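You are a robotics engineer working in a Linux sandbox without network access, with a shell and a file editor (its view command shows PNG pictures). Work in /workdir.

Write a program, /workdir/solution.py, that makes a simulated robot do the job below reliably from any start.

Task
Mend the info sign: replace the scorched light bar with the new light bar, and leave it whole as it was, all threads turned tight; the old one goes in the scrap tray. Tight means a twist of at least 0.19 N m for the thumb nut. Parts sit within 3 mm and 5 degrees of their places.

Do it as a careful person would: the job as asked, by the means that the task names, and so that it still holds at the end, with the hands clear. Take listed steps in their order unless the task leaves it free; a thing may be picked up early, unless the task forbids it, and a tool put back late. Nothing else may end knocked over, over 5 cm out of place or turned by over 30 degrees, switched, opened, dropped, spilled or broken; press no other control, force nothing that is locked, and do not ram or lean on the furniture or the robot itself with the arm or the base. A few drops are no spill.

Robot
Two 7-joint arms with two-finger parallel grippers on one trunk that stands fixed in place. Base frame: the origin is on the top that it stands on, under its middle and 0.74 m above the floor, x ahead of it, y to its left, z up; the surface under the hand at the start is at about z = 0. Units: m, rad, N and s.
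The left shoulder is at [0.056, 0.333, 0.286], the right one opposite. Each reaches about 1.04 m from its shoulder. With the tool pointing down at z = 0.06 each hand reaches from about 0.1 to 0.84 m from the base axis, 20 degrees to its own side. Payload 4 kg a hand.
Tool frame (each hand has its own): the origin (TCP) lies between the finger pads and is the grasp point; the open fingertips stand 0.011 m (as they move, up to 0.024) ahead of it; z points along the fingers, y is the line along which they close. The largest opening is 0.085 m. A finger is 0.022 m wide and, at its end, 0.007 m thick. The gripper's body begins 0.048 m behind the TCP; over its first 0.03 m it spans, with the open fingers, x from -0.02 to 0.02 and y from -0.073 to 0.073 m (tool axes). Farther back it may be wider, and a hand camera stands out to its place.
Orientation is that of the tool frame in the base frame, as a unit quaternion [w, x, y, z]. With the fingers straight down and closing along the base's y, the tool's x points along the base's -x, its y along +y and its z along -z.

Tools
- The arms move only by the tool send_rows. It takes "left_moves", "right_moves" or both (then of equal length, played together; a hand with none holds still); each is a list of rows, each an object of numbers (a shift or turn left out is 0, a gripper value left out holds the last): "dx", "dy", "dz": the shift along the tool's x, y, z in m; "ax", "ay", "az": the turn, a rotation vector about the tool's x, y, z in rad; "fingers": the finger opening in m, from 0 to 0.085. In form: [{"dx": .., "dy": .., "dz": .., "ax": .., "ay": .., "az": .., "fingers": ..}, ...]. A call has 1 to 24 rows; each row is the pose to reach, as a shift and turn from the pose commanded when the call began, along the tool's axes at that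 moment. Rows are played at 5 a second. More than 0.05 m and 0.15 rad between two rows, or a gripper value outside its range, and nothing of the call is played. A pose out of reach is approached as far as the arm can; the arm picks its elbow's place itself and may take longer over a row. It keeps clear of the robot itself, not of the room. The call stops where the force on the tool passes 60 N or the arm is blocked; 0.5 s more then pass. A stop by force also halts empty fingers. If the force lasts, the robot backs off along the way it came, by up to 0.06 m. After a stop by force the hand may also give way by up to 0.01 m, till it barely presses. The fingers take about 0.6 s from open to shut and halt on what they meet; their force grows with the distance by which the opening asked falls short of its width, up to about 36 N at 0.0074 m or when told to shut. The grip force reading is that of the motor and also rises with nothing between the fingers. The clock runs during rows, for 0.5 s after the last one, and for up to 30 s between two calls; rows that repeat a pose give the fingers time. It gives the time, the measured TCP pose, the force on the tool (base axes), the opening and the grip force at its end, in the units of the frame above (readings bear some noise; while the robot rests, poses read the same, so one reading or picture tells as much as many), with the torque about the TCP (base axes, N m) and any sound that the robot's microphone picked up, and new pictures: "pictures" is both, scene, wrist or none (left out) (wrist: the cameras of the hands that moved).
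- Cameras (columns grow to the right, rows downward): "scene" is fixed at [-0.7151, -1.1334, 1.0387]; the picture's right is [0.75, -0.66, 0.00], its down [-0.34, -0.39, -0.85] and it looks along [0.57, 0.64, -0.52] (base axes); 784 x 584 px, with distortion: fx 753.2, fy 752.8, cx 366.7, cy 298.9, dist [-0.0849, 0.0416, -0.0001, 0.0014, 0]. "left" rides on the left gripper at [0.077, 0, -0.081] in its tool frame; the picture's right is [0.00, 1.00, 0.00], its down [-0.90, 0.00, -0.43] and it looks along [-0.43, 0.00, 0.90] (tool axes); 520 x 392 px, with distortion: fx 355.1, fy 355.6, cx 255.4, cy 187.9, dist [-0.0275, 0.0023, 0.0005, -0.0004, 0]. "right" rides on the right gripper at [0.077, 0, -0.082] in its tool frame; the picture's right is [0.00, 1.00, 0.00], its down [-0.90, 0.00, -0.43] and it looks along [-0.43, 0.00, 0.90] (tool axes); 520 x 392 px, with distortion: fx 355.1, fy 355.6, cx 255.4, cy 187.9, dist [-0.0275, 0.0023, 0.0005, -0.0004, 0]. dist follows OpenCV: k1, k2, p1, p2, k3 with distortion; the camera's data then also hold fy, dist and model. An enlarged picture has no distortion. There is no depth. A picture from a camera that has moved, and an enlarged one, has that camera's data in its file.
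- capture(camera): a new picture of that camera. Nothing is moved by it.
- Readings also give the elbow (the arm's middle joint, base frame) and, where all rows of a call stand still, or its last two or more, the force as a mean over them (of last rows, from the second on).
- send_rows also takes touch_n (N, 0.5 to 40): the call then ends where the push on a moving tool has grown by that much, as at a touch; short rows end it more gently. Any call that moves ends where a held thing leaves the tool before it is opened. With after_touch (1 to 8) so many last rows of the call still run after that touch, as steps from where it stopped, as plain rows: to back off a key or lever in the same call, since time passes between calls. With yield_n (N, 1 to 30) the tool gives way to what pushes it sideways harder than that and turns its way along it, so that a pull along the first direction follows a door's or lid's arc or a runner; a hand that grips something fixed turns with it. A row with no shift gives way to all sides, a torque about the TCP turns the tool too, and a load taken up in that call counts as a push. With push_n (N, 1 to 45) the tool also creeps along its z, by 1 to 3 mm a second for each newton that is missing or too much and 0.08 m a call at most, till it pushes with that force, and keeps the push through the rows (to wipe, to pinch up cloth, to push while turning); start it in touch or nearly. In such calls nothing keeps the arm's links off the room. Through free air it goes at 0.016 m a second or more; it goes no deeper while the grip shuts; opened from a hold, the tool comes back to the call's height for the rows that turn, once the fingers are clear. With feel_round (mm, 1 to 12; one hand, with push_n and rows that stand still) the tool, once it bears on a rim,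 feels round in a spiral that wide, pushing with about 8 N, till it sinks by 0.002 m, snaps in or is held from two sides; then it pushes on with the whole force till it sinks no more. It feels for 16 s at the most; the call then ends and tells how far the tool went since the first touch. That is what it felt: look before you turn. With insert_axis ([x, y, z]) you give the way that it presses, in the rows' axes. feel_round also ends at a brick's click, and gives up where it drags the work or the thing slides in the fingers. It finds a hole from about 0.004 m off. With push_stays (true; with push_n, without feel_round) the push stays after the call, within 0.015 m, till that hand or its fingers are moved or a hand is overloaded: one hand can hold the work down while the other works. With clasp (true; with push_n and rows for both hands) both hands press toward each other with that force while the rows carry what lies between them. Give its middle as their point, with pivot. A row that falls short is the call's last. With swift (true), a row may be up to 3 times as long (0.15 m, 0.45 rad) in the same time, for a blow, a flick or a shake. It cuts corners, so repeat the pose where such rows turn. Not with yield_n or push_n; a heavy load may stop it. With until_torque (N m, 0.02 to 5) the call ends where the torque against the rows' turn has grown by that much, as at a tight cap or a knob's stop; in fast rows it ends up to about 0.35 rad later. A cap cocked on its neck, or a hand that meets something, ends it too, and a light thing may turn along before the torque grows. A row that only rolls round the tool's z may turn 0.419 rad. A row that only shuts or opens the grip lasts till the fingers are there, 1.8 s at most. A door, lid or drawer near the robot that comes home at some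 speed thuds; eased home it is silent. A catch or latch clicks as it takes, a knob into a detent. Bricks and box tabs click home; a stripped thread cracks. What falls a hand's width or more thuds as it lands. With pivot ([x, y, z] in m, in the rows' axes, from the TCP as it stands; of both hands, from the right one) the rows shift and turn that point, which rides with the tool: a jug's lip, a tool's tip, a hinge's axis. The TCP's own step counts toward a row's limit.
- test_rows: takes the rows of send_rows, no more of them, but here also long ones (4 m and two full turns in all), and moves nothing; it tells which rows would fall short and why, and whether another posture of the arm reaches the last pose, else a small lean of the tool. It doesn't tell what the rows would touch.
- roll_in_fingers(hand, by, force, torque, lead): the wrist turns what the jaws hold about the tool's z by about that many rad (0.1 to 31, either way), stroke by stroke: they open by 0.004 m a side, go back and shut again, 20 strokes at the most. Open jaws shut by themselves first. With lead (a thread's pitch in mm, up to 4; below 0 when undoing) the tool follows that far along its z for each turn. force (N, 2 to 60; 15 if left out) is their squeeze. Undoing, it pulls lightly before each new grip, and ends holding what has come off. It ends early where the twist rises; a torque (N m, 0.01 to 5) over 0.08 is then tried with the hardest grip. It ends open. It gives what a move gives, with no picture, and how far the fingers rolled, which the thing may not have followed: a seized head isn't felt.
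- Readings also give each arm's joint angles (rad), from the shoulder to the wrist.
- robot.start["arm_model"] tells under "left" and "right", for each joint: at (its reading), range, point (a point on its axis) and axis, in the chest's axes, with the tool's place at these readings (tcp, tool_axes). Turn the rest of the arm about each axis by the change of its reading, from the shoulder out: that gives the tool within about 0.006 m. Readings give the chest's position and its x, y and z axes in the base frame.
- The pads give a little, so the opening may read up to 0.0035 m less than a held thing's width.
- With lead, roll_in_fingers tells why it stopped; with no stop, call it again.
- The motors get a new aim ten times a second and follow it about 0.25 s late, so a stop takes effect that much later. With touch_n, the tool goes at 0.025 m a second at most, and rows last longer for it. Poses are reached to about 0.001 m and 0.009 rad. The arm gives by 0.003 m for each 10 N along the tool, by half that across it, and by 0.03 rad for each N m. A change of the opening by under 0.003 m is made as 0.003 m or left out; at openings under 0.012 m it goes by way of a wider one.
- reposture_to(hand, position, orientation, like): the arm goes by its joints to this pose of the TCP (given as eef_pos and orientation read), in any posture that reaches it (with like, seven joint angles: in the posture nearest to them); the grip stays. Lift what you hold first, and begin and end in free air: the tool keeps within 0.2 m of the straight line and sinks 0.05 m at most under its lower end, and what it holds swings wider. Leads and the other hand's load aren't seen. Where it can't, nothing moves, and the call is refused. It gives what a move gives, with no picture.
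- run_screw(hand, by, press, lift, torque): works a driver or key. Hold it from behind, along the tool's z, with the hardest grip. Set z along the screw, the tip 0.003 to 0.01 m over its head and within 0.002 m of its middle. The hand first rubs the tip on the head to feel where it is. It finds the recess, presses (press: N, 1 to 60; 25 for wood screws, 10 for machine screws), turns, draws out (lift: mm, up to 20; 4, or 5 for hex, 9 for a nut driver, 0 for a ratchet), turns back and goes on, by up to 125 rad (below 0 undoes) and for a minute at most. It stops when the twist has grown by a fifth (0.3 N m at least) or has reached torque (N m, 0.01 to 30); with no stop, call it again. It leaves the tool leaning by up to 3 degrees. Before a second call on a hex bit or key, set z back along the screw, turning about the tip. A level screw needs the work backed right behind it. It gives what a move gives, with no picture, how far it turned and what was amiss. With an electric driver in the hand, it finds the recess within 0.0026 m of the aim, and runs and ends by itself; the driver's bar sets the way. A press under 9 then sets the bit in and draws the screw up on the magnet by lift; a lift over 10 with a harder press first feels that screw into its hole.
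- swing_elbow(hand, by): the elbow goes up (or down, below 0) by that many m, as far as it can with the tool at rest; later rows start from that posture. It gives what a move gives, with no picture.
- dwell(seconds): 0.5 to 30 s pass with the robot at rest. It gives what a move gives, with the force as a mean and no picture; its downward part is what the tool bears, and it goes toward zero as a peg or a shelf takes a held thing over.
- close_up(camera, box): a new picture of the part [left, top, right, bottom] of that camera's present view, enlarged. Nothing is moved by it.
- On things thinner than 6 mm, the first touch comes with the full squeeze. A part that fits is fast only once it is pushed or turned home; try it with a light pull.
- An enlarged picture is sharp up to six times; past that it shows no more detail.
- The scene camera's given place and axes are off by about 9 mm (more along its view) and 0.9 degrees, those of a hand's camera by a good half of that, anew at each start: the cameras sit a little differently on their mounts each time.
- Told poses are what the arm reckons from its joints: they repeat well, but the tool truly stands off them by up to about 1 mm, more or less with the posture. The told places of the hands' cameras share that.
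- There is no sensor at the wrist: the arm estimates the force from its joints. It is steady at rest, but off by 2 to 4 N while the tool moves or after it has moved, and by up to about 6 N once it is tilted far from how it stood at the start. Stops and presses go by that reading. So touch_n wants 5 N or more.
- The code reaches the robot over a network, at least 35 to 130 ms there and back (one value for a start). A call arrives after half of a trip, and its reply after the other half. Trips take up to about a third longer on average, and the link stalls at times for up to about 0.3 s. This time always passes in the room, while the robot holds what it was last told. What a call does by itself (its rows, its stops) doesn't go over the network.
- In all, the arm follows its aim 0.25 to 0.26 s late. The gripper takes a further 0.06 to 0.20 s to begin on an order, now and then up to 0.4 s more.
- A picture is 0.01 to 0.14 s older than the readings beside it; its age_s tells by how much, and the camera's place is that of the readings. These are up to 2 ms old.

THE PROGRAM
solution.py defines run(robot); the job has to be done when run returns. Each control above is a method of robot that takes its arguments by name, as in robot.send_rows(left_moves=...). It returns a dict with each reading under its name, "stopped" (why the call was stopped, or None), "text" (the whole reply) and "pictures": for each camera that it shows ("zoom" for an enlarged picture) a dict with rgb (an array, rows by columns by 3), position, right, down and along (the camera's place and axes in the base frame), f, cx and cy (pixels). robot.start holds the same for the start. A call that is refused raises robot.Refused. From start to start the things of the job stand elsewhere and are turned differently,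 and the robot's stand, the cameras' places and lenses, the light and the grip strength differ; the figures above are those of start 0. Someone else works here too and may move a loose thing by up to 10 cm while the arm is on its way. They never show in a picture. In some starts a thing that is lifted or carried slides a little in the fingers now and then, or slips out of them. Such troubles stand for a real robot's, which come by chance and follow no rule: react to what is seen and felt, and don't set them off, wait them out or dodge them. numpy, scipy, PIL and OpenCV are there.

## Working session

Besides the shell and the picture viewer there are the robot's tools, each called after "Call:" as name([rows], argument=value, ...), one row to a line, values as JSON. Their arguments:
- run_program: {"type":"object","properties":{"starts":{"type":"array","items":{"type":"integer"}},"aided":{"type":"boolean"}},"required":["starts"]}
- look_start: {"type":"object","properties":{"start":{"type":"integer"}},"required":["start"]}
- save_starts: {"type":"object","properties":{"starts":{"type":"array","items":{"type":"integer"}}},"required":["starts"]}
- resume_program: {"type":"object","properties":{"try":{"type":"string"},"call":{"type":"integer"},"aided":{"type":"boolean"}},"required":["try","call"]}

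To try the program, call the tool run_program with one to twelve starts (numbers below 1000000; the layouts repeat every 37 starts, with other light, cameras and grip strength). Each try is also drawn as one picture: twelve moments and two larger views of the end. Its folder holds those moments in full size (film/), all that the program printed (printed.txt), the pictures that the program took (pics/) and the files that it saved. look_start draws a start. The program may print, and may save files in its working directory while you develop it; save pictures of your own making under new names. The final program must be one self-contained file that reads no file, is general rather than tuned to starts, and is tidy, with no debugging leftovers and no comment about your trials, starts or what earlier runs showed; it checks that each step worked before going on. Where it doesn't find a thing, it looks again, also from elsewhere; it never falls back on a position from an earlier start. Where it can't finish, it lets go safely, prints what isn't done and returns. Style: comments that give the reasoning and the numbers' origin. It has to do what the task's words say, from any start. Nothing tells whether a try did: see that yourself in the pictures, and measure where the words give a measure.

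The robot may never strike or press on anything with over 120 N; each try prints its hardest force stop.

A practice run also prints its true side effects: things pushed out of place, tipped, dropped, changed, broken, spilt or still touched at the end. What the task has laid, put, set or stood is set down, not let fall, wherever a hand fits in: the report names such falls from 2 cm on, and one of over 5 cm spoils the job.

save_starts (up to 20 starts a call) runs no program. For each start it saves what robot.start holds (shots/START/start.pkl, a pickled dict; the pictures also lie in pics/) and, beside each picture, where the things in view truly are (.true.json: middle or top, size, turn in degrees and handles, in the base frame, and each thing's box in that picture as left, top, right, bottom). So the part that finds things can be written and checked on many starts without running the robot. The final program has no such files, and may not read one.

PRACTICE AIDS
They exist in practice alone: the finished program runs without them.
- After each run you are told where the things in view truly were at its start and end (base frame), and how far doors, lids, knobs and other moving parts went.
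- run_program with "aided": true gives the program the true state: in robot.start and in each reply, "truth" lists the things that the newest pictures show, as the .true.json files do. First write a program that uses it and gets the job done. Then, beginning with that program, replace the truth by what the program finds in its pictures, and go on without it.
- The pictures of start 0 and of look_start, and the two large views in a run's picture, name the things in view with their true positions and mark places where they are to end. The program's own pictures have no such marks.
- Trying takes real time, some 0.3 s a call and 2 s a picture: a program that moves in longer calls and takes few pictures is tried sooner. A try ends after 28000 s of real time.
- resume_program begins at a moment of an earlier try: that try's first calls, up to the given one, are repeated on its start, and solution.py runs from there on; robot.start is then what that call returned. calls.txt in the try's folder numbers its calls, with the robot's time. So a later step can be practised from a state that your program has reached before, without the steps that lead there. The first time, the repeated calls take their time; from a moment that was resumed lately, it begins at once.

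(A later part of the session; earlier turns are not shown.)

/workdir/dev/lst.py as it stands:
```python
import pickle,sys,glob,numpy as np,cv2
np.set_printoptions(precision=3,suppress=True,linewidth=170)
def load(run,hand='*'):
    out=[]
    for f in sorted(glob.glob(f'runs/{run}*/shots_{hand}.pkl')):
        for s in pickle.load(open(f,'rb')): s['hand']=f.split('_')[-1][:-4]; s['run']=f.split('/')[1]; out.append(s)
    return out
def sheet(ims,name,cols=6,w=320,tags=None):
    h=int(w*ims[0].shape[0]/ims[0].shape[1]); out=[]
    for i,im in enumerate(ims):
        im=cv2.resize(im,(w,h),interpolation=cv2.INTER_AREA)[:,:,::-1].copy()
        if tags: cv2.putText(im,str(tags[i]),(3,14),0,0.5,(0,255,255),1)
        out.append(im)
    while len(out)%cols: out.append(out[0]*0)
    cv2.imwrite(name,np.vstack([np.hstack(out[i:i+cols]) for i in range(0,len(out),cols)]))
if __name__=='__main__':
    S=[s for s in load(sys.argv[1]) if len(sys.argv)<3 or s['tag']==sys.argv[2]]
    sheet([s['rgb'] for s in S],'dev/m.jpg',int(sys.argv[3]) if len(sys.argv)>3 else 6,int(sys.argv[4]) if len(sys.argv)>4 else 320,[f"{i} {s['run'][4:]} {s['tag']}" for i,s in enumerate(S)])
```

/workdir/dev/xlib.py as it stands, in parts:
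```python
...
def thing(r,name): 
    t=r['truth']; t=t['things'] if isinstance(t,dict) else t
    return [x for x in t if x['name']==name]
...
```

View /workdir/dev/m.jpg

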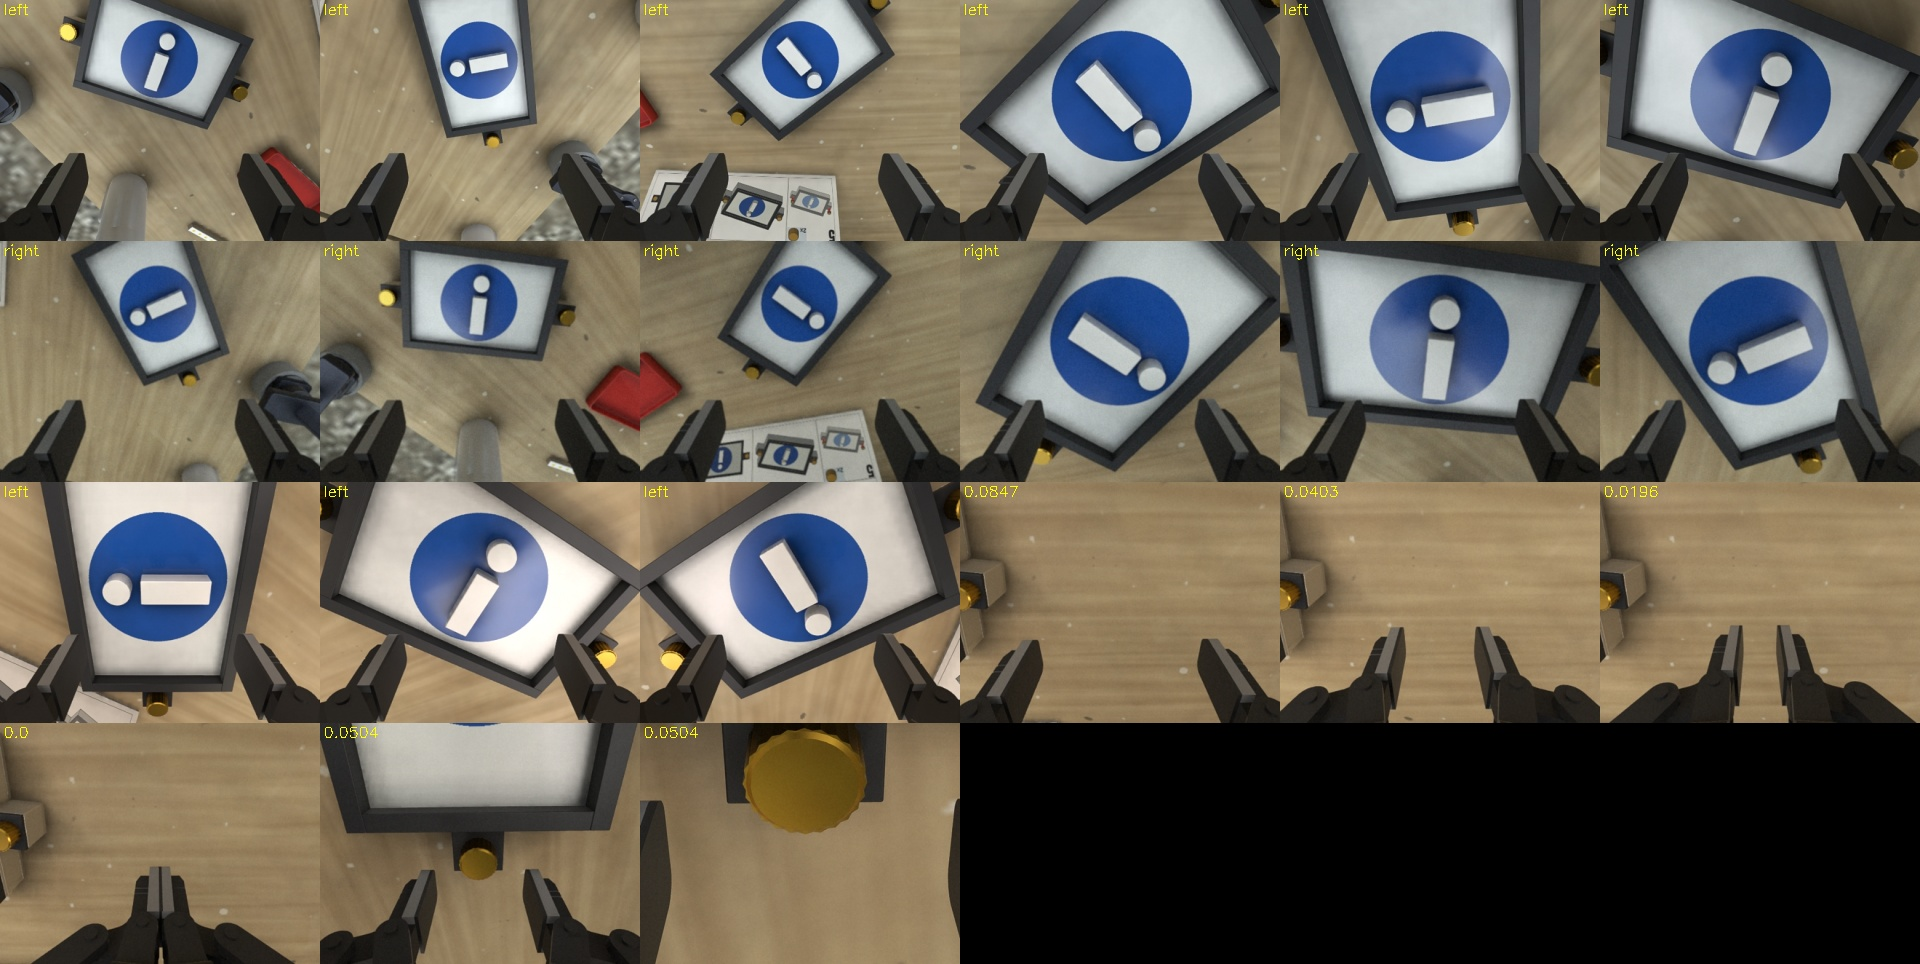

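```bash
mkdir -p /workdir/src && cd /workdir && cat > src/a_geometry.py <<'EOF'
import itertools

import cv2
import numpy as np
from scipy.spatial.transform import Rotation

MM = 0.001
DEG = np.pi / 180
UP = np.array([0.0, 0.0, 1.0])


# ---------------------------------------------------------------- geometry
# A pose is a 4 x 4 matrix; lengths are in m, in the base frame unless said otherwise.

def motion(shift=(0, 0, 0), turn=(0, 0, 0)):
    pose = np.eye(4)
    pose[:3, :3] = cv2.Rodrigues(np.array(turn, float))[0]
    pose[:3, 3] = shift
    return pose


def level(x, y, z=0.0, yaw=0.0):
    return motion((x, y, z), (0, 0, yaw))


def inverse(pose):
    back = np.eye(4)
    back[:3, :3] = pose[:3, :3].T
    back[:3, 3] = -pose[:3, :3].T @ pose[:3, 3]
    return back


def apply(pose, points):
    return np.asarray(points, float) @ pose[:3, :3].T + pose[:3, 3]


def shifted(pose, by):
    return motion(by) @ pose


def raised(pose, height):
    return shifted(pose, height * UP)


def step_between(start, end):
    """Shift and rotation vector that lead from one pose to another, in the first one's axes."""
    step = inverse(start) @ end
    return np.r_[step[:3, 3], Rotation.from_matrix(step[:3, :3]).as_rotvec()]


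def yaw_of(pose):
    return np.arctan2(pose[1, 0] - pose[0, 1], pose[0, 0] + pose[1, 1])


def tilt_of(pose):
    return np.arccos(np.clip(pose[2, 2], -1, 1))


def wrap(angle):
    return (angle + np.pi) % (2 * np.pi) - np.pi


def length(vector):
    return np.linalg.norm(vector, axis=-1)
EOF
cat > src/b_shapes.py <<'EOF'


# ---------------------------------------------------------------- the parts
# Sizes were measured in the hand cameras' pictures. A part's origin lies under its middle, at
# the height of its underside; x runs along its length, and the dot of the "i" is towards +y.

RED, GREEN, BLUE, WARMTH, REDNESS = range(5)    # the channels in which edges are sought

RIM_Z = 0.040           # top of the housing's rim and lugs: the frame lies here
FACE_Z = 0.036          # the face lies in a recess, flush with the rim
SLOT_Z = 0.005          # the bars lie on the housing's floor
SLOT_YS = (-0.046, 0.0, 0.046)
STUD_X, STUD_TOP = 0.145, 0.054
EAR = 0.005             # thickness of the frame's ears, on which the nuts bear
RAIL_Y, RAIL_WIDTH, RAIL_TOP = 0.0785, 0.013, 0.013
NUT_RADIUS, NUT_HEIGHT = 0.0125, 0.016
BAR = np.array([0.18, 0.018, 0.015])
LED_XS = (np.arange(8) - 3.5) * 0.0225


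def rectangle(half_x, half_y, x=0.0, y=0.0):
    return np.array([(-1, -1), (1, -1), (1, 1), (-1, 1), (-1, -1)]) * (half_x, half_y) + (x, y)


def circle(radius, x=0.0, y=0.0):
    angles = np.linspace(0, 2 * np.pi, 73)
    return radius * np.c_[np.cos(angles), np.sin(angles)] + (x, y)


def outline(path, low, high, channel, sign, gap=0.004):
    """Points along an edge: x, y, outward normal, heights of the wall's foot and top, the channel
    that shows the edge, and whether the inside (left of the path) is higher (+1) or lower in it."""
    path = np.asarray(path, float)
    legs = np.diff(path, axis=0)
    marks = np.r_[0, np.cumsum(length(legs))]
    count = max(1, round(marks[-1] / gap))
    along = (np.arange(count) + 0.5) * marks[-1] / count
    leg = np.searchsorted(marks, along) - 1
    way = legs[leg] / length(legs[leg])[:, None]
    points = path[leg] + way * (along - marks[leg])[:, None]
    return np.c_[points, way[:, 1], -way[:, 0], np.tile((low, high, channel, sign), (count, 1))]


def both_ends(edges):
    return np.r_[edges, edges * (-1, -1, -1, -1, 1, 1, 1, 1)]


def box(half_x, half_y, low, high, x=0.0, y=0.0):
    return [(x - half_x, y - half_y, low), (x + half_x, y + half_y, high)]


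class Shape:
    """What a part looks like: its edges, and boxes that stand for its body."""

    def __init__(self, edges, boxes):
        self.edges = np.vstack(edges)
        self.boxes = np.array(boxes, float).reshape(-1, 2, 3)

    def moved(self, x, y, z):
        return Shape([self.edges + (x, y, 0, 0, z, z, 0, 0)], self.boxes + (x, y, z))

    def __add__(self, other):
        return Shape([self.edges, other.edges], np.r_[self.boxes, other.boxes])


FRAME = Shape(
    [outline(rectangle(0.112, 0.072)[::-1], 0, RAIL_TOP, RED, -1),
     both_ends(outline([(0.125, 0.022), (0.125, 0.085), (-0.125, 0.085), (-0.125, 0.022)],
                       0, RAIL_TOP, RED, -1)),
     both_ends(outline([(0.130, -0.017), (0.160, -0.017), (0.160, 0.017), (0.130, 0.017)],
                       0, EAR, RED, -1))],
    [box(0.125, 0.0065, 0, RAIL_TOP, y=y) for y in (-RAIL_Y, RAIL_Y)]
    + [box(0.0065, 0.085, 0, RAIL_TOP, x=x) for x in (-0.1185, 0.1185)]
    + [box(0.0175, 0.017, 0, EAR, x=x) for x in (-0.1425, 0.1425)])
FACE = Shape(
    [outline(circle(0.063), 0.004, 0.004, RED, -1),
     outline(rectangle(0.011, 0.030, y=-0.015), 0.004, 0.022, RED, 1),
     outline(circle(0.012, y=0.035), 0.004, 0.022, RED, 1)],
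    [box(0.1215, 0.0815, 0, 0.004), box(0.011, 0.030, 0.004, 0.022, y=-0.015),
     box(0.009, 0.009, 0.004, 0.022, y=0.035)])
NUT = Shape([outline(circle(NUT_RADIUS), 0, NUT_HEIGHT, WARMTH, 1, gap=0.0015)],
            [box(0.009, 0.009, 0, NUT_HEIGHT)])
SIGN = FRAME.moved(0, 0, RIM_Z) + FACE.moved(0, 0, FACE_Z)
EOF
cat > src/c_vision.py <<'EOF'


# ---------------------------------------------------------------- seeing

# The left finger in a hand camera's picture, fully open and shut (pixels of that picture from its
# principal point, traced with a small margin). The right finger is its mirror image.
class Camera:
    """What is learnt about a camera: how it truly sits on its mount, and its colour cast."""

    def __init__(self):
        self.mount = np.eye(4)
        self.gain = np.ones(3, np.float32)


def finger_reach(opening):
    """How far the fingertips stand ahead of the TCP (the linkage swings them on an arc)."""
    return np.interp(opening, (0.025, 0.05, 0.085), (0.024, 0.021, 0.011))


class View:
    def __init__(self, picture, camera, tool=None, opening=0.0):
        self.camera, self.tool = camera, tool
        self.told = np.eye(4)
        self.told[:3] = np.transpose([picture[key] for key in ("right", "down", "along", "position")])
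        self.focal = np.array([picture["f"], picture.get("fy", picture["f"])])
        self.centre = np.array([picture["cx"], picture["cy"]])
        self.dist = np.r_[picture.get("dist") or [], np.zeros(4)][:4]
        self.rgb = np.asarray(picture["rgb"], np.float32) / 255
        self.size = np.array(self.rgb.shape[1::-1])
        self.opening = opening
        self.refresh()

    def refresh(self):
        """Works out what depends on the camera's calibration."""
        self.pose = self.told @ self.camera.mount
        red, green, blue = cv2.split(cv2.GaussianBlur(self.rgb * self.camera.gain, (0, 0), 0.7))
        self.channels = np.array([red, green, blue, (red - blue) / (red + blue + 0.05),
                                  (red - green) / (red + green + 0.05)])
        self.clear = np.ones(self.rgb.shape[:2], np.uint8)
        if self.tool is not None:
            self.mask_fingers()

    def mask_fingers(self):
        tip, inner = finger_reach(self.opening), self.opening / 2
        pad = [(x, y, z) for x in (-0.012, 0.012) for y in (inner - 0.001, inner + 0.009)
               for z in (tip + 0.001, tip - 0.04)]
        pad += [(x, inner + 0.016, tip - 0.010) for x in (-0.012, 0.012)]
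        pad += [(x, inner + 0.022, tip - 0.040) for x in (-0.014, 0.014)]
        link = [(x, y, z) for x in (-0.02, 0.02) for y, z in (
            (inner, tip - 0.036), (inner + 0.022, tip - 0.036), (0.5 * inner + 0.05, -0.045),
            (0.002, -0.055), (0.07, -0.06))]
        for corners, side in itertools.product((pad, link), (1, -1)):
            pixels = self.project(apply(self.tool, np.multiply(corners, (1, side, 1))), lens=False)
            cv2.fillConvexPoly(self.clear, cv2.convexHull(pixels.astype(np.int32)), 0)

    def project(self, points, pose=None, lens=True):
        local = apply(inverse(self.pose if pose is None else pose), points)
        flat = local[..., :2] / np.maximum(local[..., 2:], 0.005)
        if lens:
            k1, k2, p1, p2 = self.dist
            x, y = flat[..., 0], flat[..., 1]
            r2 = np.minimum(x * x + y * y, 2.0)
            flat = flat * (1 + k1 * r2 + k2 * r2 * r2)[..., None] + np.stack(
                [2 * p1 * x * y + p2 * (r2 + 2 * x * x), p1 * (r2 + 2 * y * y) + 2 * p2 * x * y], -1)
        return flat * self.focal + self.centre

    def shows(self, pixels, border=1):
        inside = np.all((pixels > border) & (pixels < self.size - 1 - border), -1)
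        column, row = np.moveaxis(np.clip(pixels, 0, self.size - 1).astype(int), -1, 0)
        return inside & (self.clear[row, column] > 0)

    def sample(self, channel, pixels):
        return cv2.remap(self.channels[channel], pixels.astype(np.float32), None, cv2.INTER_LINEAR,
                         borderMode=cv2.BORDER_REPLICATE)


class Thing:
    """A shape at a pose. After a fit, `support` is the share of its edges in view that were found
    where that pose puts them, and `seen` is the number of those edge points."""

    def __init__(self, shape, pose):
        self.shape, self.pose = shape, pose
        self.support, self.seen = 0.0, 0

    def hides(self, eye, points):
        """Which lines from the eye to the points pass through its body."""
        back = inverse(self.pose)
        start = apply(back, eye)
        ray = apply(back, points) - start
        shrunk = self.shape.boxes + np.array([[0.4 * MM], [-0.4 * MM]])
        ends = (shrunk - start)[:, :, None] / np.where(abs(ray) < 1e-9, 1e-9, ray)
        enter, leave = ends.min(1).max(-1), ends.max(1).min(-1)
        return np.any((enter < leave) & (enter < 1) & (leave > 0), 0)


def visible_edges(view, thing, others):
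    """A thing's outline in a view: points in its own frame, their pixels, the outward normals in
    the picture, channels and signs. A wall that faces the camera is bounded by its foot, one that
    faces away by its top."""
    edges = thing.shape.edges
    eye = apply(inverse(thing.pose), view.pose[:3, 3])
    facing = np.sum((eye[:2] - edges[:, :2]) * edges[:, 2:4], 1) > 0
    points = np.c_[edges[:, :2], np.where(facing, edges[:, 4], edges[:, 5])]
    world = apply(thing.pose, points)
    pixels = view.project(world)
    keep = view.shows(pixels, 3) & np.isfinite(points[:, 2])
    for body in [thing, *others]:
        keep[keep] = ~body.hides(view.pose[:3, 3], world[keep])
    edges, points, pixels = edges[keep], points[keep], pixels[keep]
    along = view.project(apply(thing.pose, points + MM * np.c_[-edges[:, 3], edges[:, 2], 0 * pixels[:, 0]]))
    along -= pixels
    normals = np.c_[-along[:, 1], along[:, 0]] / length(along)[:, None]
    return points, pixels, normals, edges[:, 6].astype(int), edges[:, 7]


def find_edges(view, pixels, normals, channels, signs, reach):
    """How far out along each normal the strongest edge of the right sign lies (pixels), and its
    steepness (change per pixel)."""
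    steps = np.arange(-reach - 1.5, reach + 1.6, 0.5)
    line = pixels[:, None] + normals[:, None] * steps[:, None]
    values = np.zeros(line.shape[:2], np.float32)
    for channel in np.unique(channels):
        values[channels == channel] = view.sample(channel, line[channels == channel])
    slope = (values[:, :-4] + values[:, 1:-3] - values[:, 3:-1] - values[:, 4:]) * signs[:, None] / 3
    slope *= view.shows(line[:, :-4]) & view.shows(line[:, 4:])
    steps = steps[2:-2]
    peak = (slope[:, 1:-1] >= slope[:, :-2]) & (slope[:, 1:-1] > slope[:, 2:])
    best = np.argmax(peak * slope[:, 1:-1] * (1 - 0.5 * (steps[1:-1] / reach) ** 2), 1)
    rows = np.arange(len(best))
    before, top, after = (slope[rows, best + k] for k in range(3))
    between = 0.25 * (before - after) / np.minimum(before - 2 * top + after, -1e-6)
    return steps[best + 1] + np.clip(between, -0.25, 0.25), top * peak[rows, best]


FAINT = 0.012       # the least steepness that counts as an edge: about three times the grain's
LYING = np.array([50 * MM, 50 * MM, 1 * MM, 0.2 * DEG, 0.2 * DEG, 30 * DEG])
LOOSE = np.array([50 * MM, 50 * MM, 20 * MM, 10 * DEG, 10 * DEG, 30 * DEG])
MOUNT = np.array([5 * MM] * 3 + [0.6 * DEG] * 3)    # the stated error of a hand camera's place


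def fit(thing, views, spread=LYING, reach=12, others=(), calibrate=False):
    """Moves a thing until its edges lie on those in the views (robust Gauss-Newton, with the search
    narrowing from `reach` pixels). `spread` is how far it may plausibly be from its present pose,
    in its own axes. With `calibrate`, the mount of the views' camera is solved for as well."""
    start, camera = thing.pose, views[0].camera
    spread = np.r_[spread, MOUNT] if calibrate else spread
    state = np.zeros(len(spread))
    if calibrate:
        state[6:] = step_between(np.eye(4), camera.mount)

    def project(view, points, state):
        pose = view.told @ motion(state[6:9], state[9:]) if calibrate else view.pose
        return view.project(apply(start @ motion(state[:3], state[3:6]), points), pose)

    for reach in [*np.geomspace(reach, 2, 2 + int(2 * np.log2(reach / 2))), 2]:
        slopes, misses, trusts = [np.zeros((0, len(state)))], [[]], [[]]
        for view in views:
            points, pixels, normals, channels, signs = visible_edges(view, thing, others)
            if len(points):
                miss, steepness = find_edges(view, pixels, normals, channels, signs, round(reach))
                slopes.append(np.transpose([
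                    np.sum((project(view, points, state + nudge) - pixels) * normals, 1) / 1e-5
                    for nudge in 1e-5 * np.eye(len(state))]))
                misses.append(miss)
                trusts.append((steepness > FAINT) * np.minimum(steepness / (4 * FAINT), 1))
        slopes, misses, trusts = np.vstack(slopes), np.hstack(misses), np.hstack(trusts)
        change = np.zeros(len(state))
        for scale in np.geomspace(reach, max(reach / 6, 0.4), 6):
            # Neighbouring points share their errors, so each counts as good to 1 pixel only.
            weights = trusts / (1 + ((misses - slopes @ change) / scale) ** 2) ** 2
            change = np.linalg.solve(slopes.T * weights @ slopes + np.diag(spread ** -2.0),
                                     slopes.T * weights @ misses - state / spread ** 2)
        state += change
        thing.pose = start @ motion(state[:3], state[3:6])
        if calibrate:
            camera.mount = motion(state[6:9], state[9:])
            for view in views:
                view.pose = view.told @ camera.mount
    thing.seen = int(np.sum((trusts > 0) & (abs(misses - slopes @ change) < 1.2)))
    thing.support = thing.seen / max(len(misses), 1)
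    return thing
EOF
cat > dev/lib.py <<'EOF'
import glob,sys,time
for _f in sorted(glob.glob('/workdir/src/*.py')): exec(compile(open(_f).read(),_f,'exec'))
sys.path.insert(0,'/workdir/dev')
from lst import load,sheet
def mkview(s,cam):
    T=np.eye(4); T[:3,:3]=s['R']; T[:3,3]=s['p']; return View(s,cam,T,s['w'])
def true(S,name):
    for s in S:
        t=s['truth']; t=t['things'] if isinstance(t,dict) else t
        for x in t or []:
            if x['name']==name: return level(*x['centre'][:2],0,np.radians(x['yaw']))
def draw(view,things,scale=2,others=()):
    im=np.clip(view.rgb*view.camera.gain*255,0,255).astype(np.uint8); im=cv2.resize(im,None,fx=scale,fy=scale,interpolation=cv2.INTER_CUBIC)
    m=cv2.resize(view.clear,None,fx=scale,fy=scale,interpolation=0); im[(m-cv2.erode(m,None))>0]=(255,0,255)
    for t in things:
        P,px,n,ch,sg=visible_edges(view,t,[o for o in list(things)+list(others) if o is not t])
        if not len(P): continue
        d,st=find_edges(view,px,n,ch,sg,2)
        for p,nn,dd,ss in zip(px,n,d,st):
            ok=ss>FAINT and abs(dd)<1.2
            cv2.circle(im,tuple(np.round(((p+.5)*scale-.5)*16).astype(int)),int(8*scale+4),(0,255,0) if ok else (255,0,0),-1,cv2.LINE_AA,4)
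    return im
def fmt(T): 
    return '(%.1f %.1f %.1f | %.2f %.2f %.2f)'%(*T[:3,3]*1000,*(T[2,1]/DEG,-T[2,0]/DEG),yaw_of(T)/DEG)
EOF
cat > dev/t1.py <<'EOF'
from lib import *
ims=[]
for st in (0,5,10,11,15,20):
    for hand in ('left','right'):
        S=[s for s in load(f'023_start{st}/',hand) if s['tag']=='cal']; cam=Camera(); V=[mkview(s,cam) for s in S]
        t=Thing(SIGN,true(S,'sign frame')); t0=time.time()
        fit(t,V[:3],reach=20,calibrate=True); fit(t,V,reach=12,calibrate=True)
        print(st,hand,fmt(true(S,'sign frame')),fmt(t.pose),round(t.support,2),t.seen,(step_between(np.eye(4),cam.mount)/([MM]*3+[DEG]*3)).round(2),round(time.time()-t0,2))
        for v in V: v.refresh()
        if st==10 and hand=='left': ims+=[draw(v,[t]) for v in V[1::2]]
A=load('005'); cam=Camera(); V=[mkview(s,cam) for s in A]; t=Thing(SIGN,true(A,'sign frame')); fit(t,V[:5],reach=20,calibrate=True)
for v in V: v.refresh()
print(fmt(t.pose),t.support,step_between(np.eye(4),cam.mount))
ims+=[draw(v,[t]) for v in V[7:10]]
sheet(ims,'dev/m.jpg',3,640)
EOF
python3 dev/t1.py
```

```text
Traceback (most recent call last):
  File "/workdir/dev/t1.py", line 7, in <module>
    fit(t,V[:3],reach=20,calibrate=True); fit(t,V,reach=12,calibrate=True)
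    ~~~^^^^^^^^^^^^^^^^^^^^^^^^^^^^^^^^^
  File "/workdir/src/c_vision.py", line 145, in fit
    start, camera = thing.pose, views[0].camera
                                ~~~~~^^^
IndexError: list index out of range
```

View /workdir/dev/m.jpg

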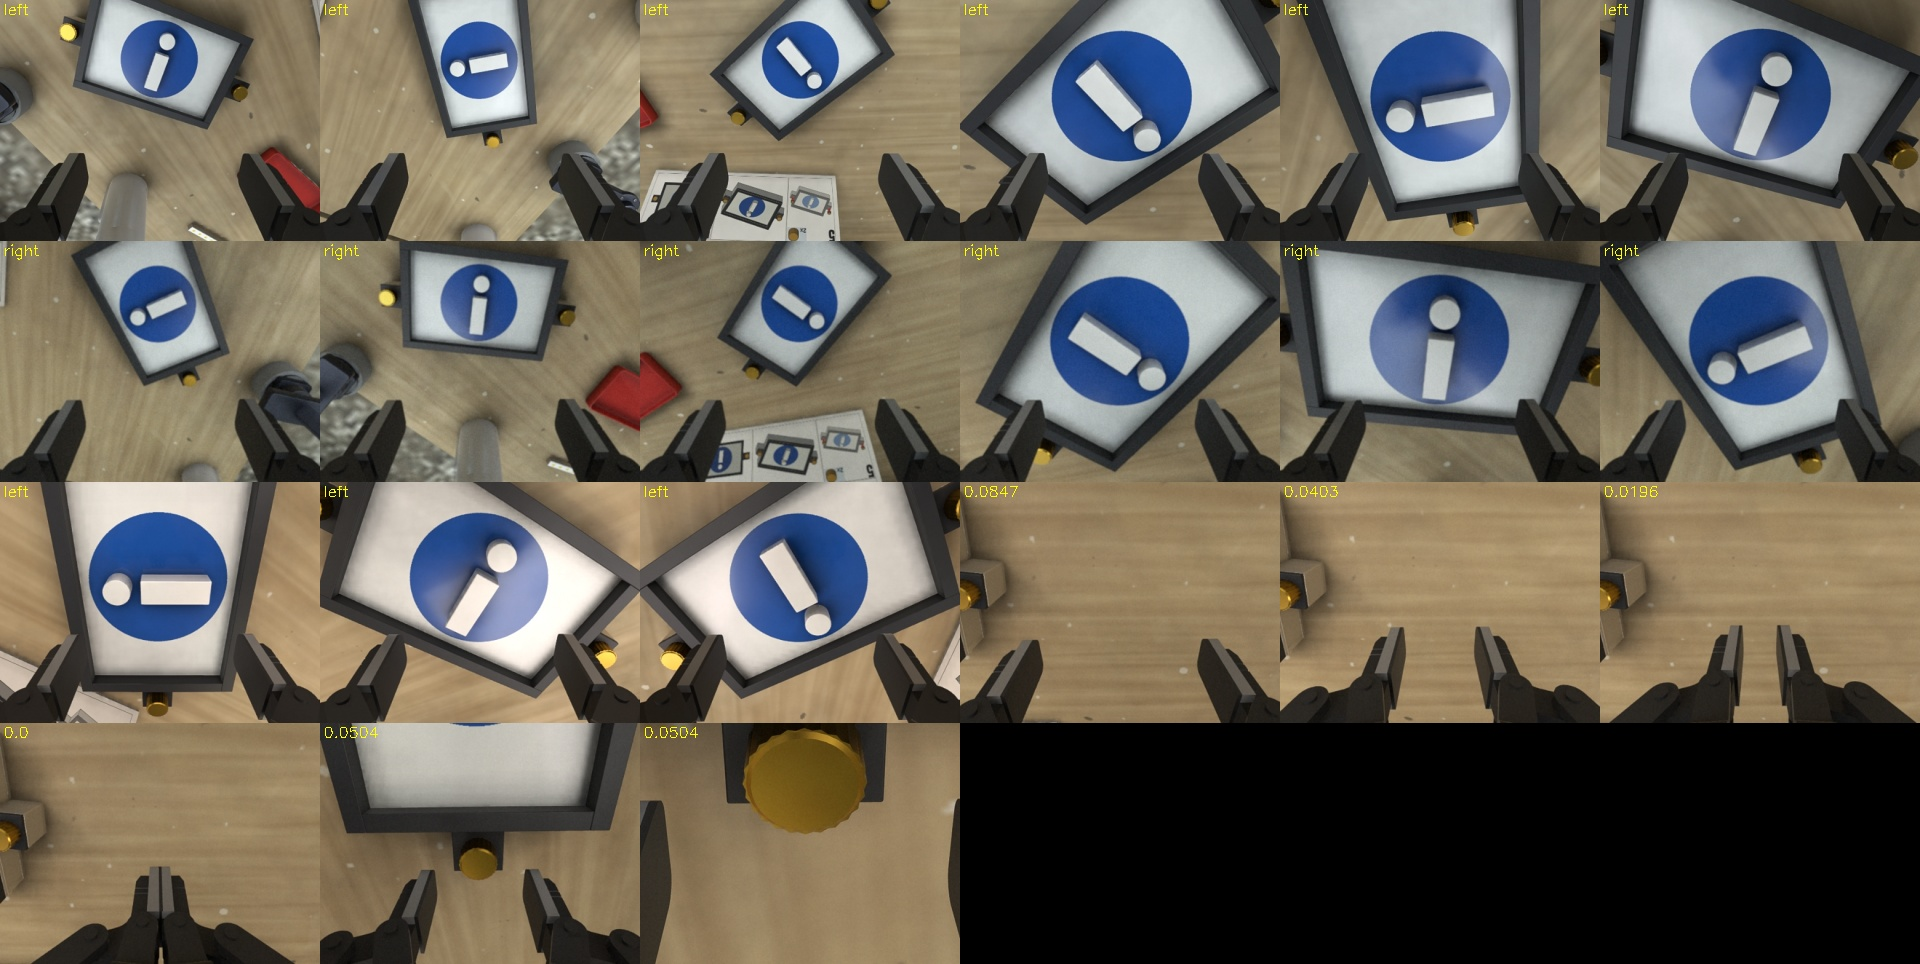

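```bash
cd /workdir && sed -i "s#glob.glob(f'runs/{run}\*/shots_{hand}.pkl')#glob.glob(f'runs/{run}'+('' if run[-1]=='/' else '*/')+f'shots_{hand}.pkl')#" dev/lst.py && python3 dev/t1.py
```

```text
Traceback (most recent call last):
  File "/workdir/dev/t1.py", line 5, in <module>
    S=[s for s in load(f'023_start{st}/',hand) if s['tag']=='cal']; cam=Camera(); V=[mkview(s,cam) for s in S]
                                                                                     ~~~~~~^^^^^^^
  File "/workdir/dev/lib.py", line 6, in mkview
    T=np.eye(4); T[:3,:3]=s['R']; T[:3,3]=s['p']; return View(s,cam,T,s['w'])
                                                         ~~~~^^^^^^^^^^^^^^^^
  File "/workdir/src/c_vision.py", line 27, in __init__
    self.dist = np.r_[picture.get("dist") or [], np.zeros(4)][:4]
                      ^^^^^^^^^^^^^^^^^^^^^^^^^
ValueError: The truth value of an array with more than one element is ambiguous. Use a.any() or a.all()
```

```bash
cd /workdir && sed -i 's#picture.get("dist") or \[\]#picture.get("dist", [])#' src/c_vision.py && python3 dev/t1.py
```

```text
0 left (325.0 187.0 0.0 | 0.00 -0.00 -32.00) (323.6 188.4 -0.2 | -0.15 0.08 -33.16) 0.88 2437 [ 1.55  2.31 -1.73 -0.33  0.05  0.06] 0.31
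0 right (325.0 187.0 0.0 | 0.00 -0.00 -32.00) (325.4 188.1 0.0 | -0.10 -0.07 -32.15) 0.87 2453 [ 1.35 -3.31 -1.36 -0.12 -0.23 -0.16] 0.3
5 left (305.0 221.0 0.0 | 0.00 -0.00 -34.00) (305.8 220.7 -0.4 | -0.08 -0.06 -35.21) 0.86 2395 [-1.9   1.8  -3.99  0.04 -0.11 -0.03] 0.3
5 right (305.0 221.0 0.0 | 0.00 -0.00 -34.00) (305.0 221.8 0.1 | -0.08 0.01 -34.42) 0.87 2360 [ 3.49  1.29  1.17 -0.65  0.02 -0.08] 0.3
10 left (288.0 -102.0 0.0 | 0.00 -0.00 -51.00) (289.0 -101.7 -0.3 | -0.18 0.06 -51.87) 0.86 2381 [-3.79  1.63 -3.32 -0.06  0.09  0.11] 0.3
10 right (288.0 -102.0 0.0 | 0.00 -0.00 -51.00) (288.7 -101.6 -0.3 | -0.02 0.06 -50.97) 0.86 2441 [-1.64 -1.59 -4.77  0.05 -0.03  0.01] 0.33
11 left (473.0 -125.0 0.0 | 0.00 -0.00 71.00) (472.9 -123.8 0.4 | 0.00 -0.01 70.26) 0.87 2381 [-2.75 -1.92  4.38  0.01  0.58  0.41] 0.33
11 right (473.0 -125.0 0.0 | 0.00 -0.00 71.00) (473.8 -123.9 -0.5 | -0.14 -0.03 70.56) 0.89 2512 [ 5.11 -2.68 -8.47 -0.29  0.2   0.02] 0.33
15 left (257.0 -50.0 0.0 | 0.00 0.00 -121.00) (258.4 -49.6 1.1 | -0.03 0.01 -120.57) 0.86 2229 [-8.33  2.7  16.17  0.22 -0.36 -0.03] 0.32
15 right (257.0 -50.0 0.0 | 0.00 0.00 -121.00) (257.7 -49.4 0.1 | -0.19 0.09 -120.52) 0.86 2332 [-1.93  4.39  3.35  0.24  0.05  0.06] 0.32
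20 left (363.0 186.0 0.0 | 0.00 0.00 -146.00) (363.2 184.6 -0.5 | 0.00 0.03 -146.21) 0.89 2487 [-2.24  1.04 -6.2  -0.25  0.31  0.22] 0.33
20 right (363.0 186.0 0.0 | 0.00 0.00 -146.00) (362.5 185.5 -0.7 | -0.18 0.06 -146.45) 0.88 2563 [ 4.32 -0.43 -8.86  0.07  0.14 -0.09] 0.34
(337.8 112.7 0.2 | 0.05 -0.06 -97.29) 0.9126790080335313 [ 0.001 -0.001  0.001 -0.005 -0.011  0.019]
```

View /workdir/dev/m.jpg

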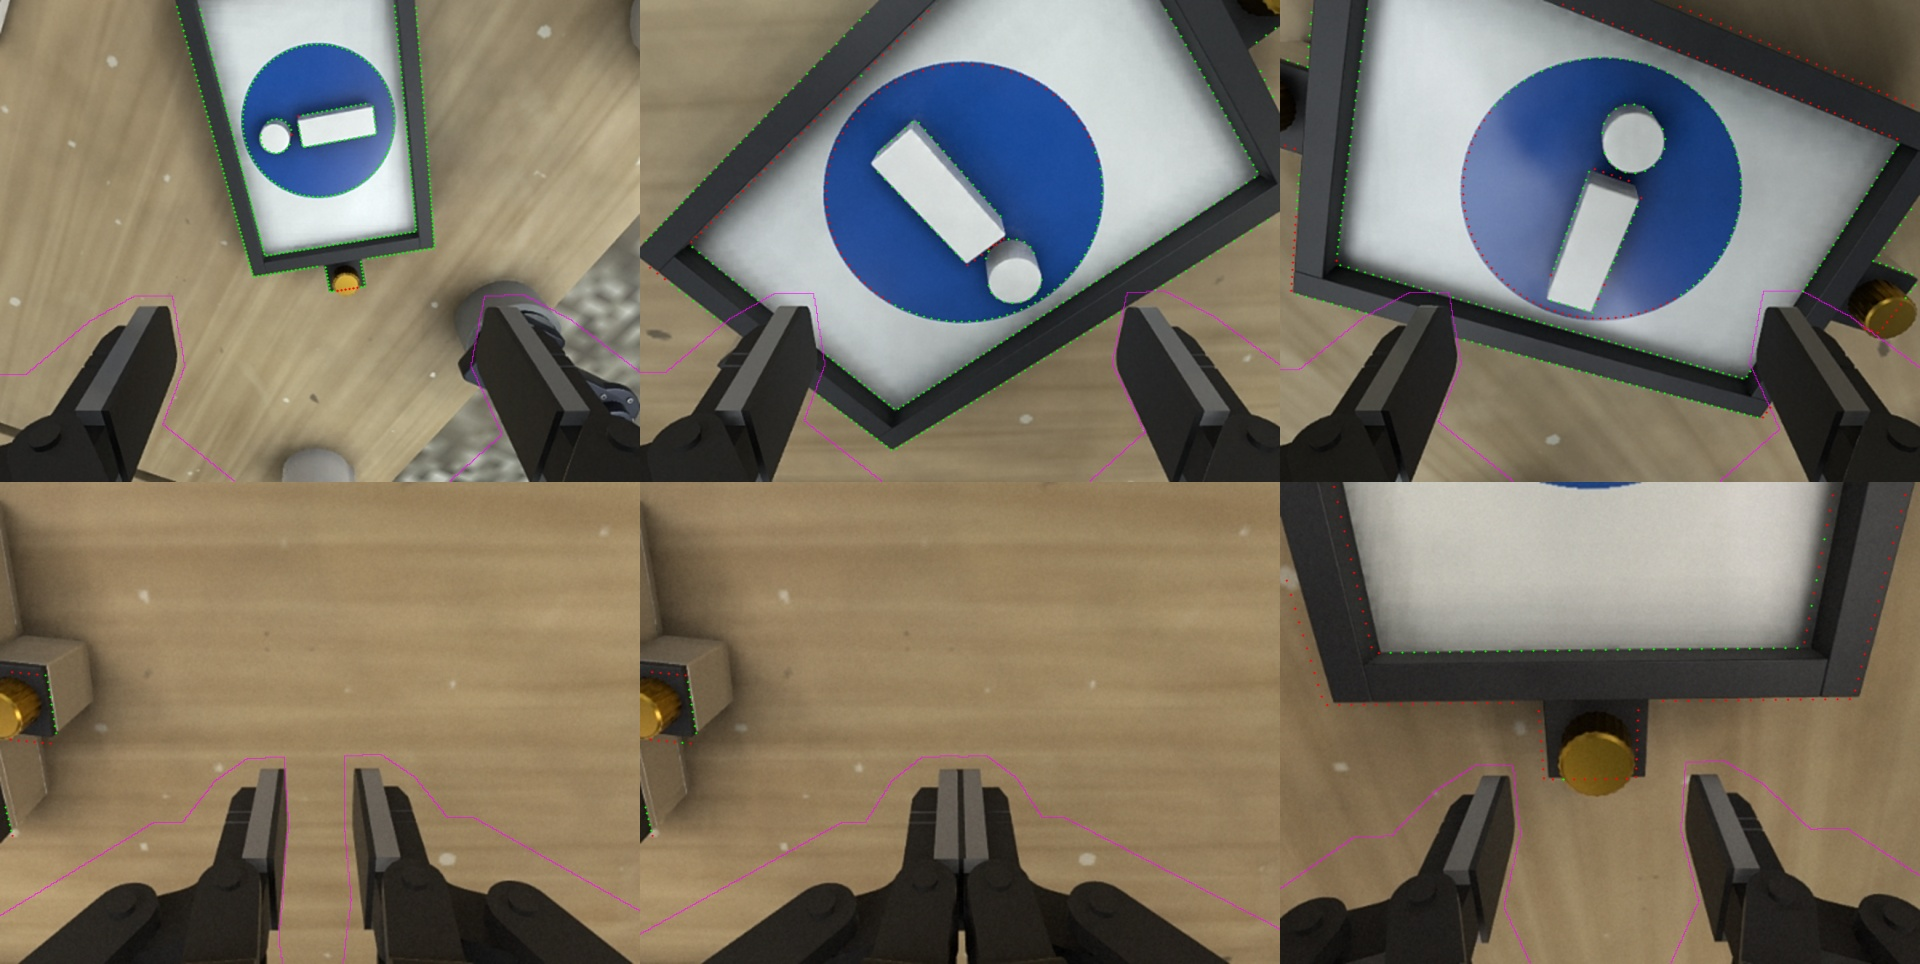

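```bash
cd /workdir && cat > dev/dims.py <<'EOF'
from lib import *
def adjust(build,P0,items,fixed=(),iters=6,reach0=5,spread=np.array([3*MM]*3+[1*DEG]*3),lens=True):
    """items: list of (view,pose,camera key,others). Solves dims (mm), per-view pose, per-camera focal scale and edge bias."""
    names=[k for k in P0 if k not in fixed]; P=dict(P0); keys=sorted({i[2] for i in items}); nd=len(names)
    cam={k:np.zeros(2) for k in keys}; st=[np.zeros(6) for _ in items]; N=nd+2*len(keys)+6*len(items)
    for it in range(iters):
        sh=build(P); D=[build({**P,n:P[n]+1e-4}).edges for n in names]; A=np.zeros((N,N)); b=np.zeros(N); rs=[]
        for j,(v,T0,key,others) in enumerate(items):
            v.f0=getattr(v,'f0',v.focal.copy()); v.focal=v.f0*(1+cam[key][0]); T=T0@motion(st[j][:3],st[j][3:]); t=Thing(sh,T)
            pts,px,n,ch,sg=visible_edges(v,t,others)
            if len(pts)<10: continue
            e=sh.edges; eye=apply(inverse(T),v.pose[:3,3]); fac=np.sum((eye[:2]-e[:,:2])*e[:,2:4],1)>0
            allp=lambda e:np.c_[e[:,:2],np.where(fac,e[:,4],e[:,5])]
            ap=allp(e); idx=np.array([np.flatnonzero((ap==p).all(1))[0] for p in pts])
            d,s=find_edges(v,px,n,ch,sg,max(2,reach0-it)); d=d-cam[key][1]*sg
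            w=(s>FAINT)*np.minimum(s/(4*FAINT),1)/(1+(d/max(0.5,3-it))**2)**2
            J=[np.sum((v.project(apply(T,allp(E)[idx]))-px)*n,1)/1e-4 for E in D]
            J+=[np.sum((px-v.centre)*n,1),sg]
            J+=[np.sum((v.project(apply(T0@motion((st[j]+q)[:3],(st[j]+q)[3:]),pts))-px)*n,1)/1e-6 for q in 1e-6*np.eye(6)]
            J=np.array(J).T; k=nd+2*keys.index(key); o=nd+2*len(keys)+6*j; I=np.r_[:nd,k:k+2,o:o+6]
            A[np.ix_(I,I)]+=J.T*w@J*4; b[I]+=J.T*w@d*4; rs.append(d[s>FAINT])
        pr=np.r_[np.full(nd,3.),np.tile([0.01 if lens else 1e-6,1],len(keys)),np.tile(spread,len(items))]
        x0=np.r_[[P[n]-P0[n] for n in names],np.hstack([cam[k] for k in keys]),np.hstack(st)]
        C=np.linalg.inv(A+np.diag(pr**-2.)); dx=C@(b-x0/pr**2); x=x0+dx
        for i,n in enumerate(names): P[n]=P0[n]+x[i]
        for i,k in enumerate(keys): cam[k]=x[nd+2*i:nd+2*i+2]
        st=list(x[nd+2*len(keys):].reshape(-1,6)); r=np.hstack(rs)
    print('mad px',np.median(abs(r)).round(3),'inl',np.mean(abs(r)<1).round(3),len(r))
    print({n:(round(float(P[n]),2),round(float(C[i,i]**.5),2)) for i,n in enumerate(names)})
    print({k:(round(c[0]*100,2),round(c[1],2)) for k,c in cam.items()})
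    return P,np.array(st)
def sign(p):
    p={k:v*MM for k,v in p.items()}; g=lambda *a:[p[k] for k in a]
    ix,iy,ox,oy,h,ex,ey,eh,r,fz,sw,s0,s1,sz,dr,dy=g('ix','iy','ox','oy','h','ex','ey','eh','r','fz','sw','s0','s1','sz','dr','dy')
    F=Shape([outline(rectangle(ix,iy)[::-1],0,h,RED,-1),both_ends(outline([(ox,0.022),(ox,oy),(-ox,oy),(-ox,0.022)],0,h,RED,-1)),
      both_ends(outline([(0.130,-ey),(ex,-ey),(ex,ey),(0.130,ey)],0,eh,RED,-1)),
      outline(circle(r),fz,fz,RED,-1),outline(rectangle(sw,(s1-s0)/2,y=(s0+s1)/2),fz,sz,RED,1),outline(circle(dr,y=dy),fz,sz,RED,1)],
      np.r_[FRAME.boxes*[1,1,.9],FACE.boxes[1:]*[.9,.95,.7]-[0,0,.004]])
    return F.moved(0,0,0.04)
if __name__=='__main__':
    items=[]
    for s_ in (0,5,10,11,15,20):
        for hand in ('left','right'):
            S=[s for s in load(f'023_start{s_}/',hand) if s['tag']=='cal']; cam=Camera(); V=[mkview(s,cam) for s in S]
            t=Thing(SIGN,true(S,'sign frame')); fit(t,V[:3],reach=20,calibrate=True); fit(t,V,reach=12,calibrate=True)
            nuts=[Thing(NUT,t.pose@level(x,0,0.045)) for x in (-.145,.145)]
            items+=[(v,t.pose,f'{s_}{hand[0]}',nuts) for v in V]
    P0=dict(ix=112,iy=72,ox=125,oy=85,h=13,ex=160,ey=17,eh=5,r=63,fz=0,sw=11,s0=-45,s1=15,sz=18,dr=12,dy=35)
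    for lens in (True,False):
        P,st=adjust(sign,P0,items,fixed=['ox'],lens=lens)
        print((st/([MM]*3+[DEG]*3)).reshape(12,6,6).std(1).mean(0))
EOF
python3 dev/dims.py
```

```text
mad px 0.078 inl 0.991 32769
{'ix': (111.86, 0.02), 'iy': (71.92, 0.02), 'oy': (85.02, 0.01), 'h': (12.16, 0.02), 'ex': (159.9, 0.07), 'ey': (17.95, 0.02), 'eh': (4.33, 0.08), 'r': (64.02, 0.01), 'fz': (-0.55, 0.02), 'sw': (10.81, 0.01), 's0': (-44.84, 0.02), 's1': (14.81, 0.02), 'sz': (16.96, 0.04), 'dr': (11.88, 0.01), 'dy': (35.93, 0.02)}
{'0l': (np.float64(0.24), np.float64(0.2)), '0r': (np.float64(-0.05), np.float64(0.24)), '10l': (np.float64(0.18), np.float64(0.08)), '10r': (np.float64(0.1), np.float64(0.28)), '11l': (np.float64(0.24), np.float64(0.15)), '11r': (np.float64(0.16), np.float64(0.09)), '15l': (np.float64(0.14), np.float64(0.21)), '15r': (np.float64(0.19), np.float64(0.16)), '20l': (np.float64(-0.01), np.float64(0.1)), '20r': (np.float64(0.29), np.float64(0.06)), '5l': (np.float64(0.32), np.float64(0.2)), '5r': (np.float64(0.22), np.float64(0.12))}
[0.235 0.202 0.182 0.068 0.069 0.017]
mad px 0.079 inl 0.991 32771
{'ix': (111.88, 0.02), 'iy': (71.93, 0.02), 'oy': (85.02, 0.01), 'h': (12.17, 0.02), 'ex': (159.94, 0.07), 'ey': (17.95, 0.02), 'eh': (4.3, 0.07), 'r': (64.02, 0.01), 'fz': (-0.55, 0.02), 'sw': (10.82, 0.01), 's0': (-44.85, 0.02), 's1': (14.82, 0.02), 'sz': (16.95, 0.04), 'dr': (11.88, 0.01), 'dy': (35.93, 0.02)}
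{'0l': (np.float64(0.0), np.float64(0.19)), '0r': (np.float64(-0.0), np.float64(0.24)), '10l': (np.float64(0.0), np.float64(0.08)), '10r': (np.float64(0.0), np.float64(0.28)), '11l': (np.float64(0.0), np.float64(0.15)), '11r': (np.float64(0.0), np.float64(0.09)), '15l': (np.float64(0.0), np.float64(0.21)), '15r': (np.float64(0.0), np.float64(0.16)), '20l': (np.float64(-0.0), np.float64(0.1)), '20r': (np.float64(0.0), np.float64(0.06)), '5l': (np.float64(0.0), np.float64(0.2)), '5r': (np.float64(0.0), np.float64(0.11))}
[0.168 0.132 0.164 0.068 0.07  0.018]
```

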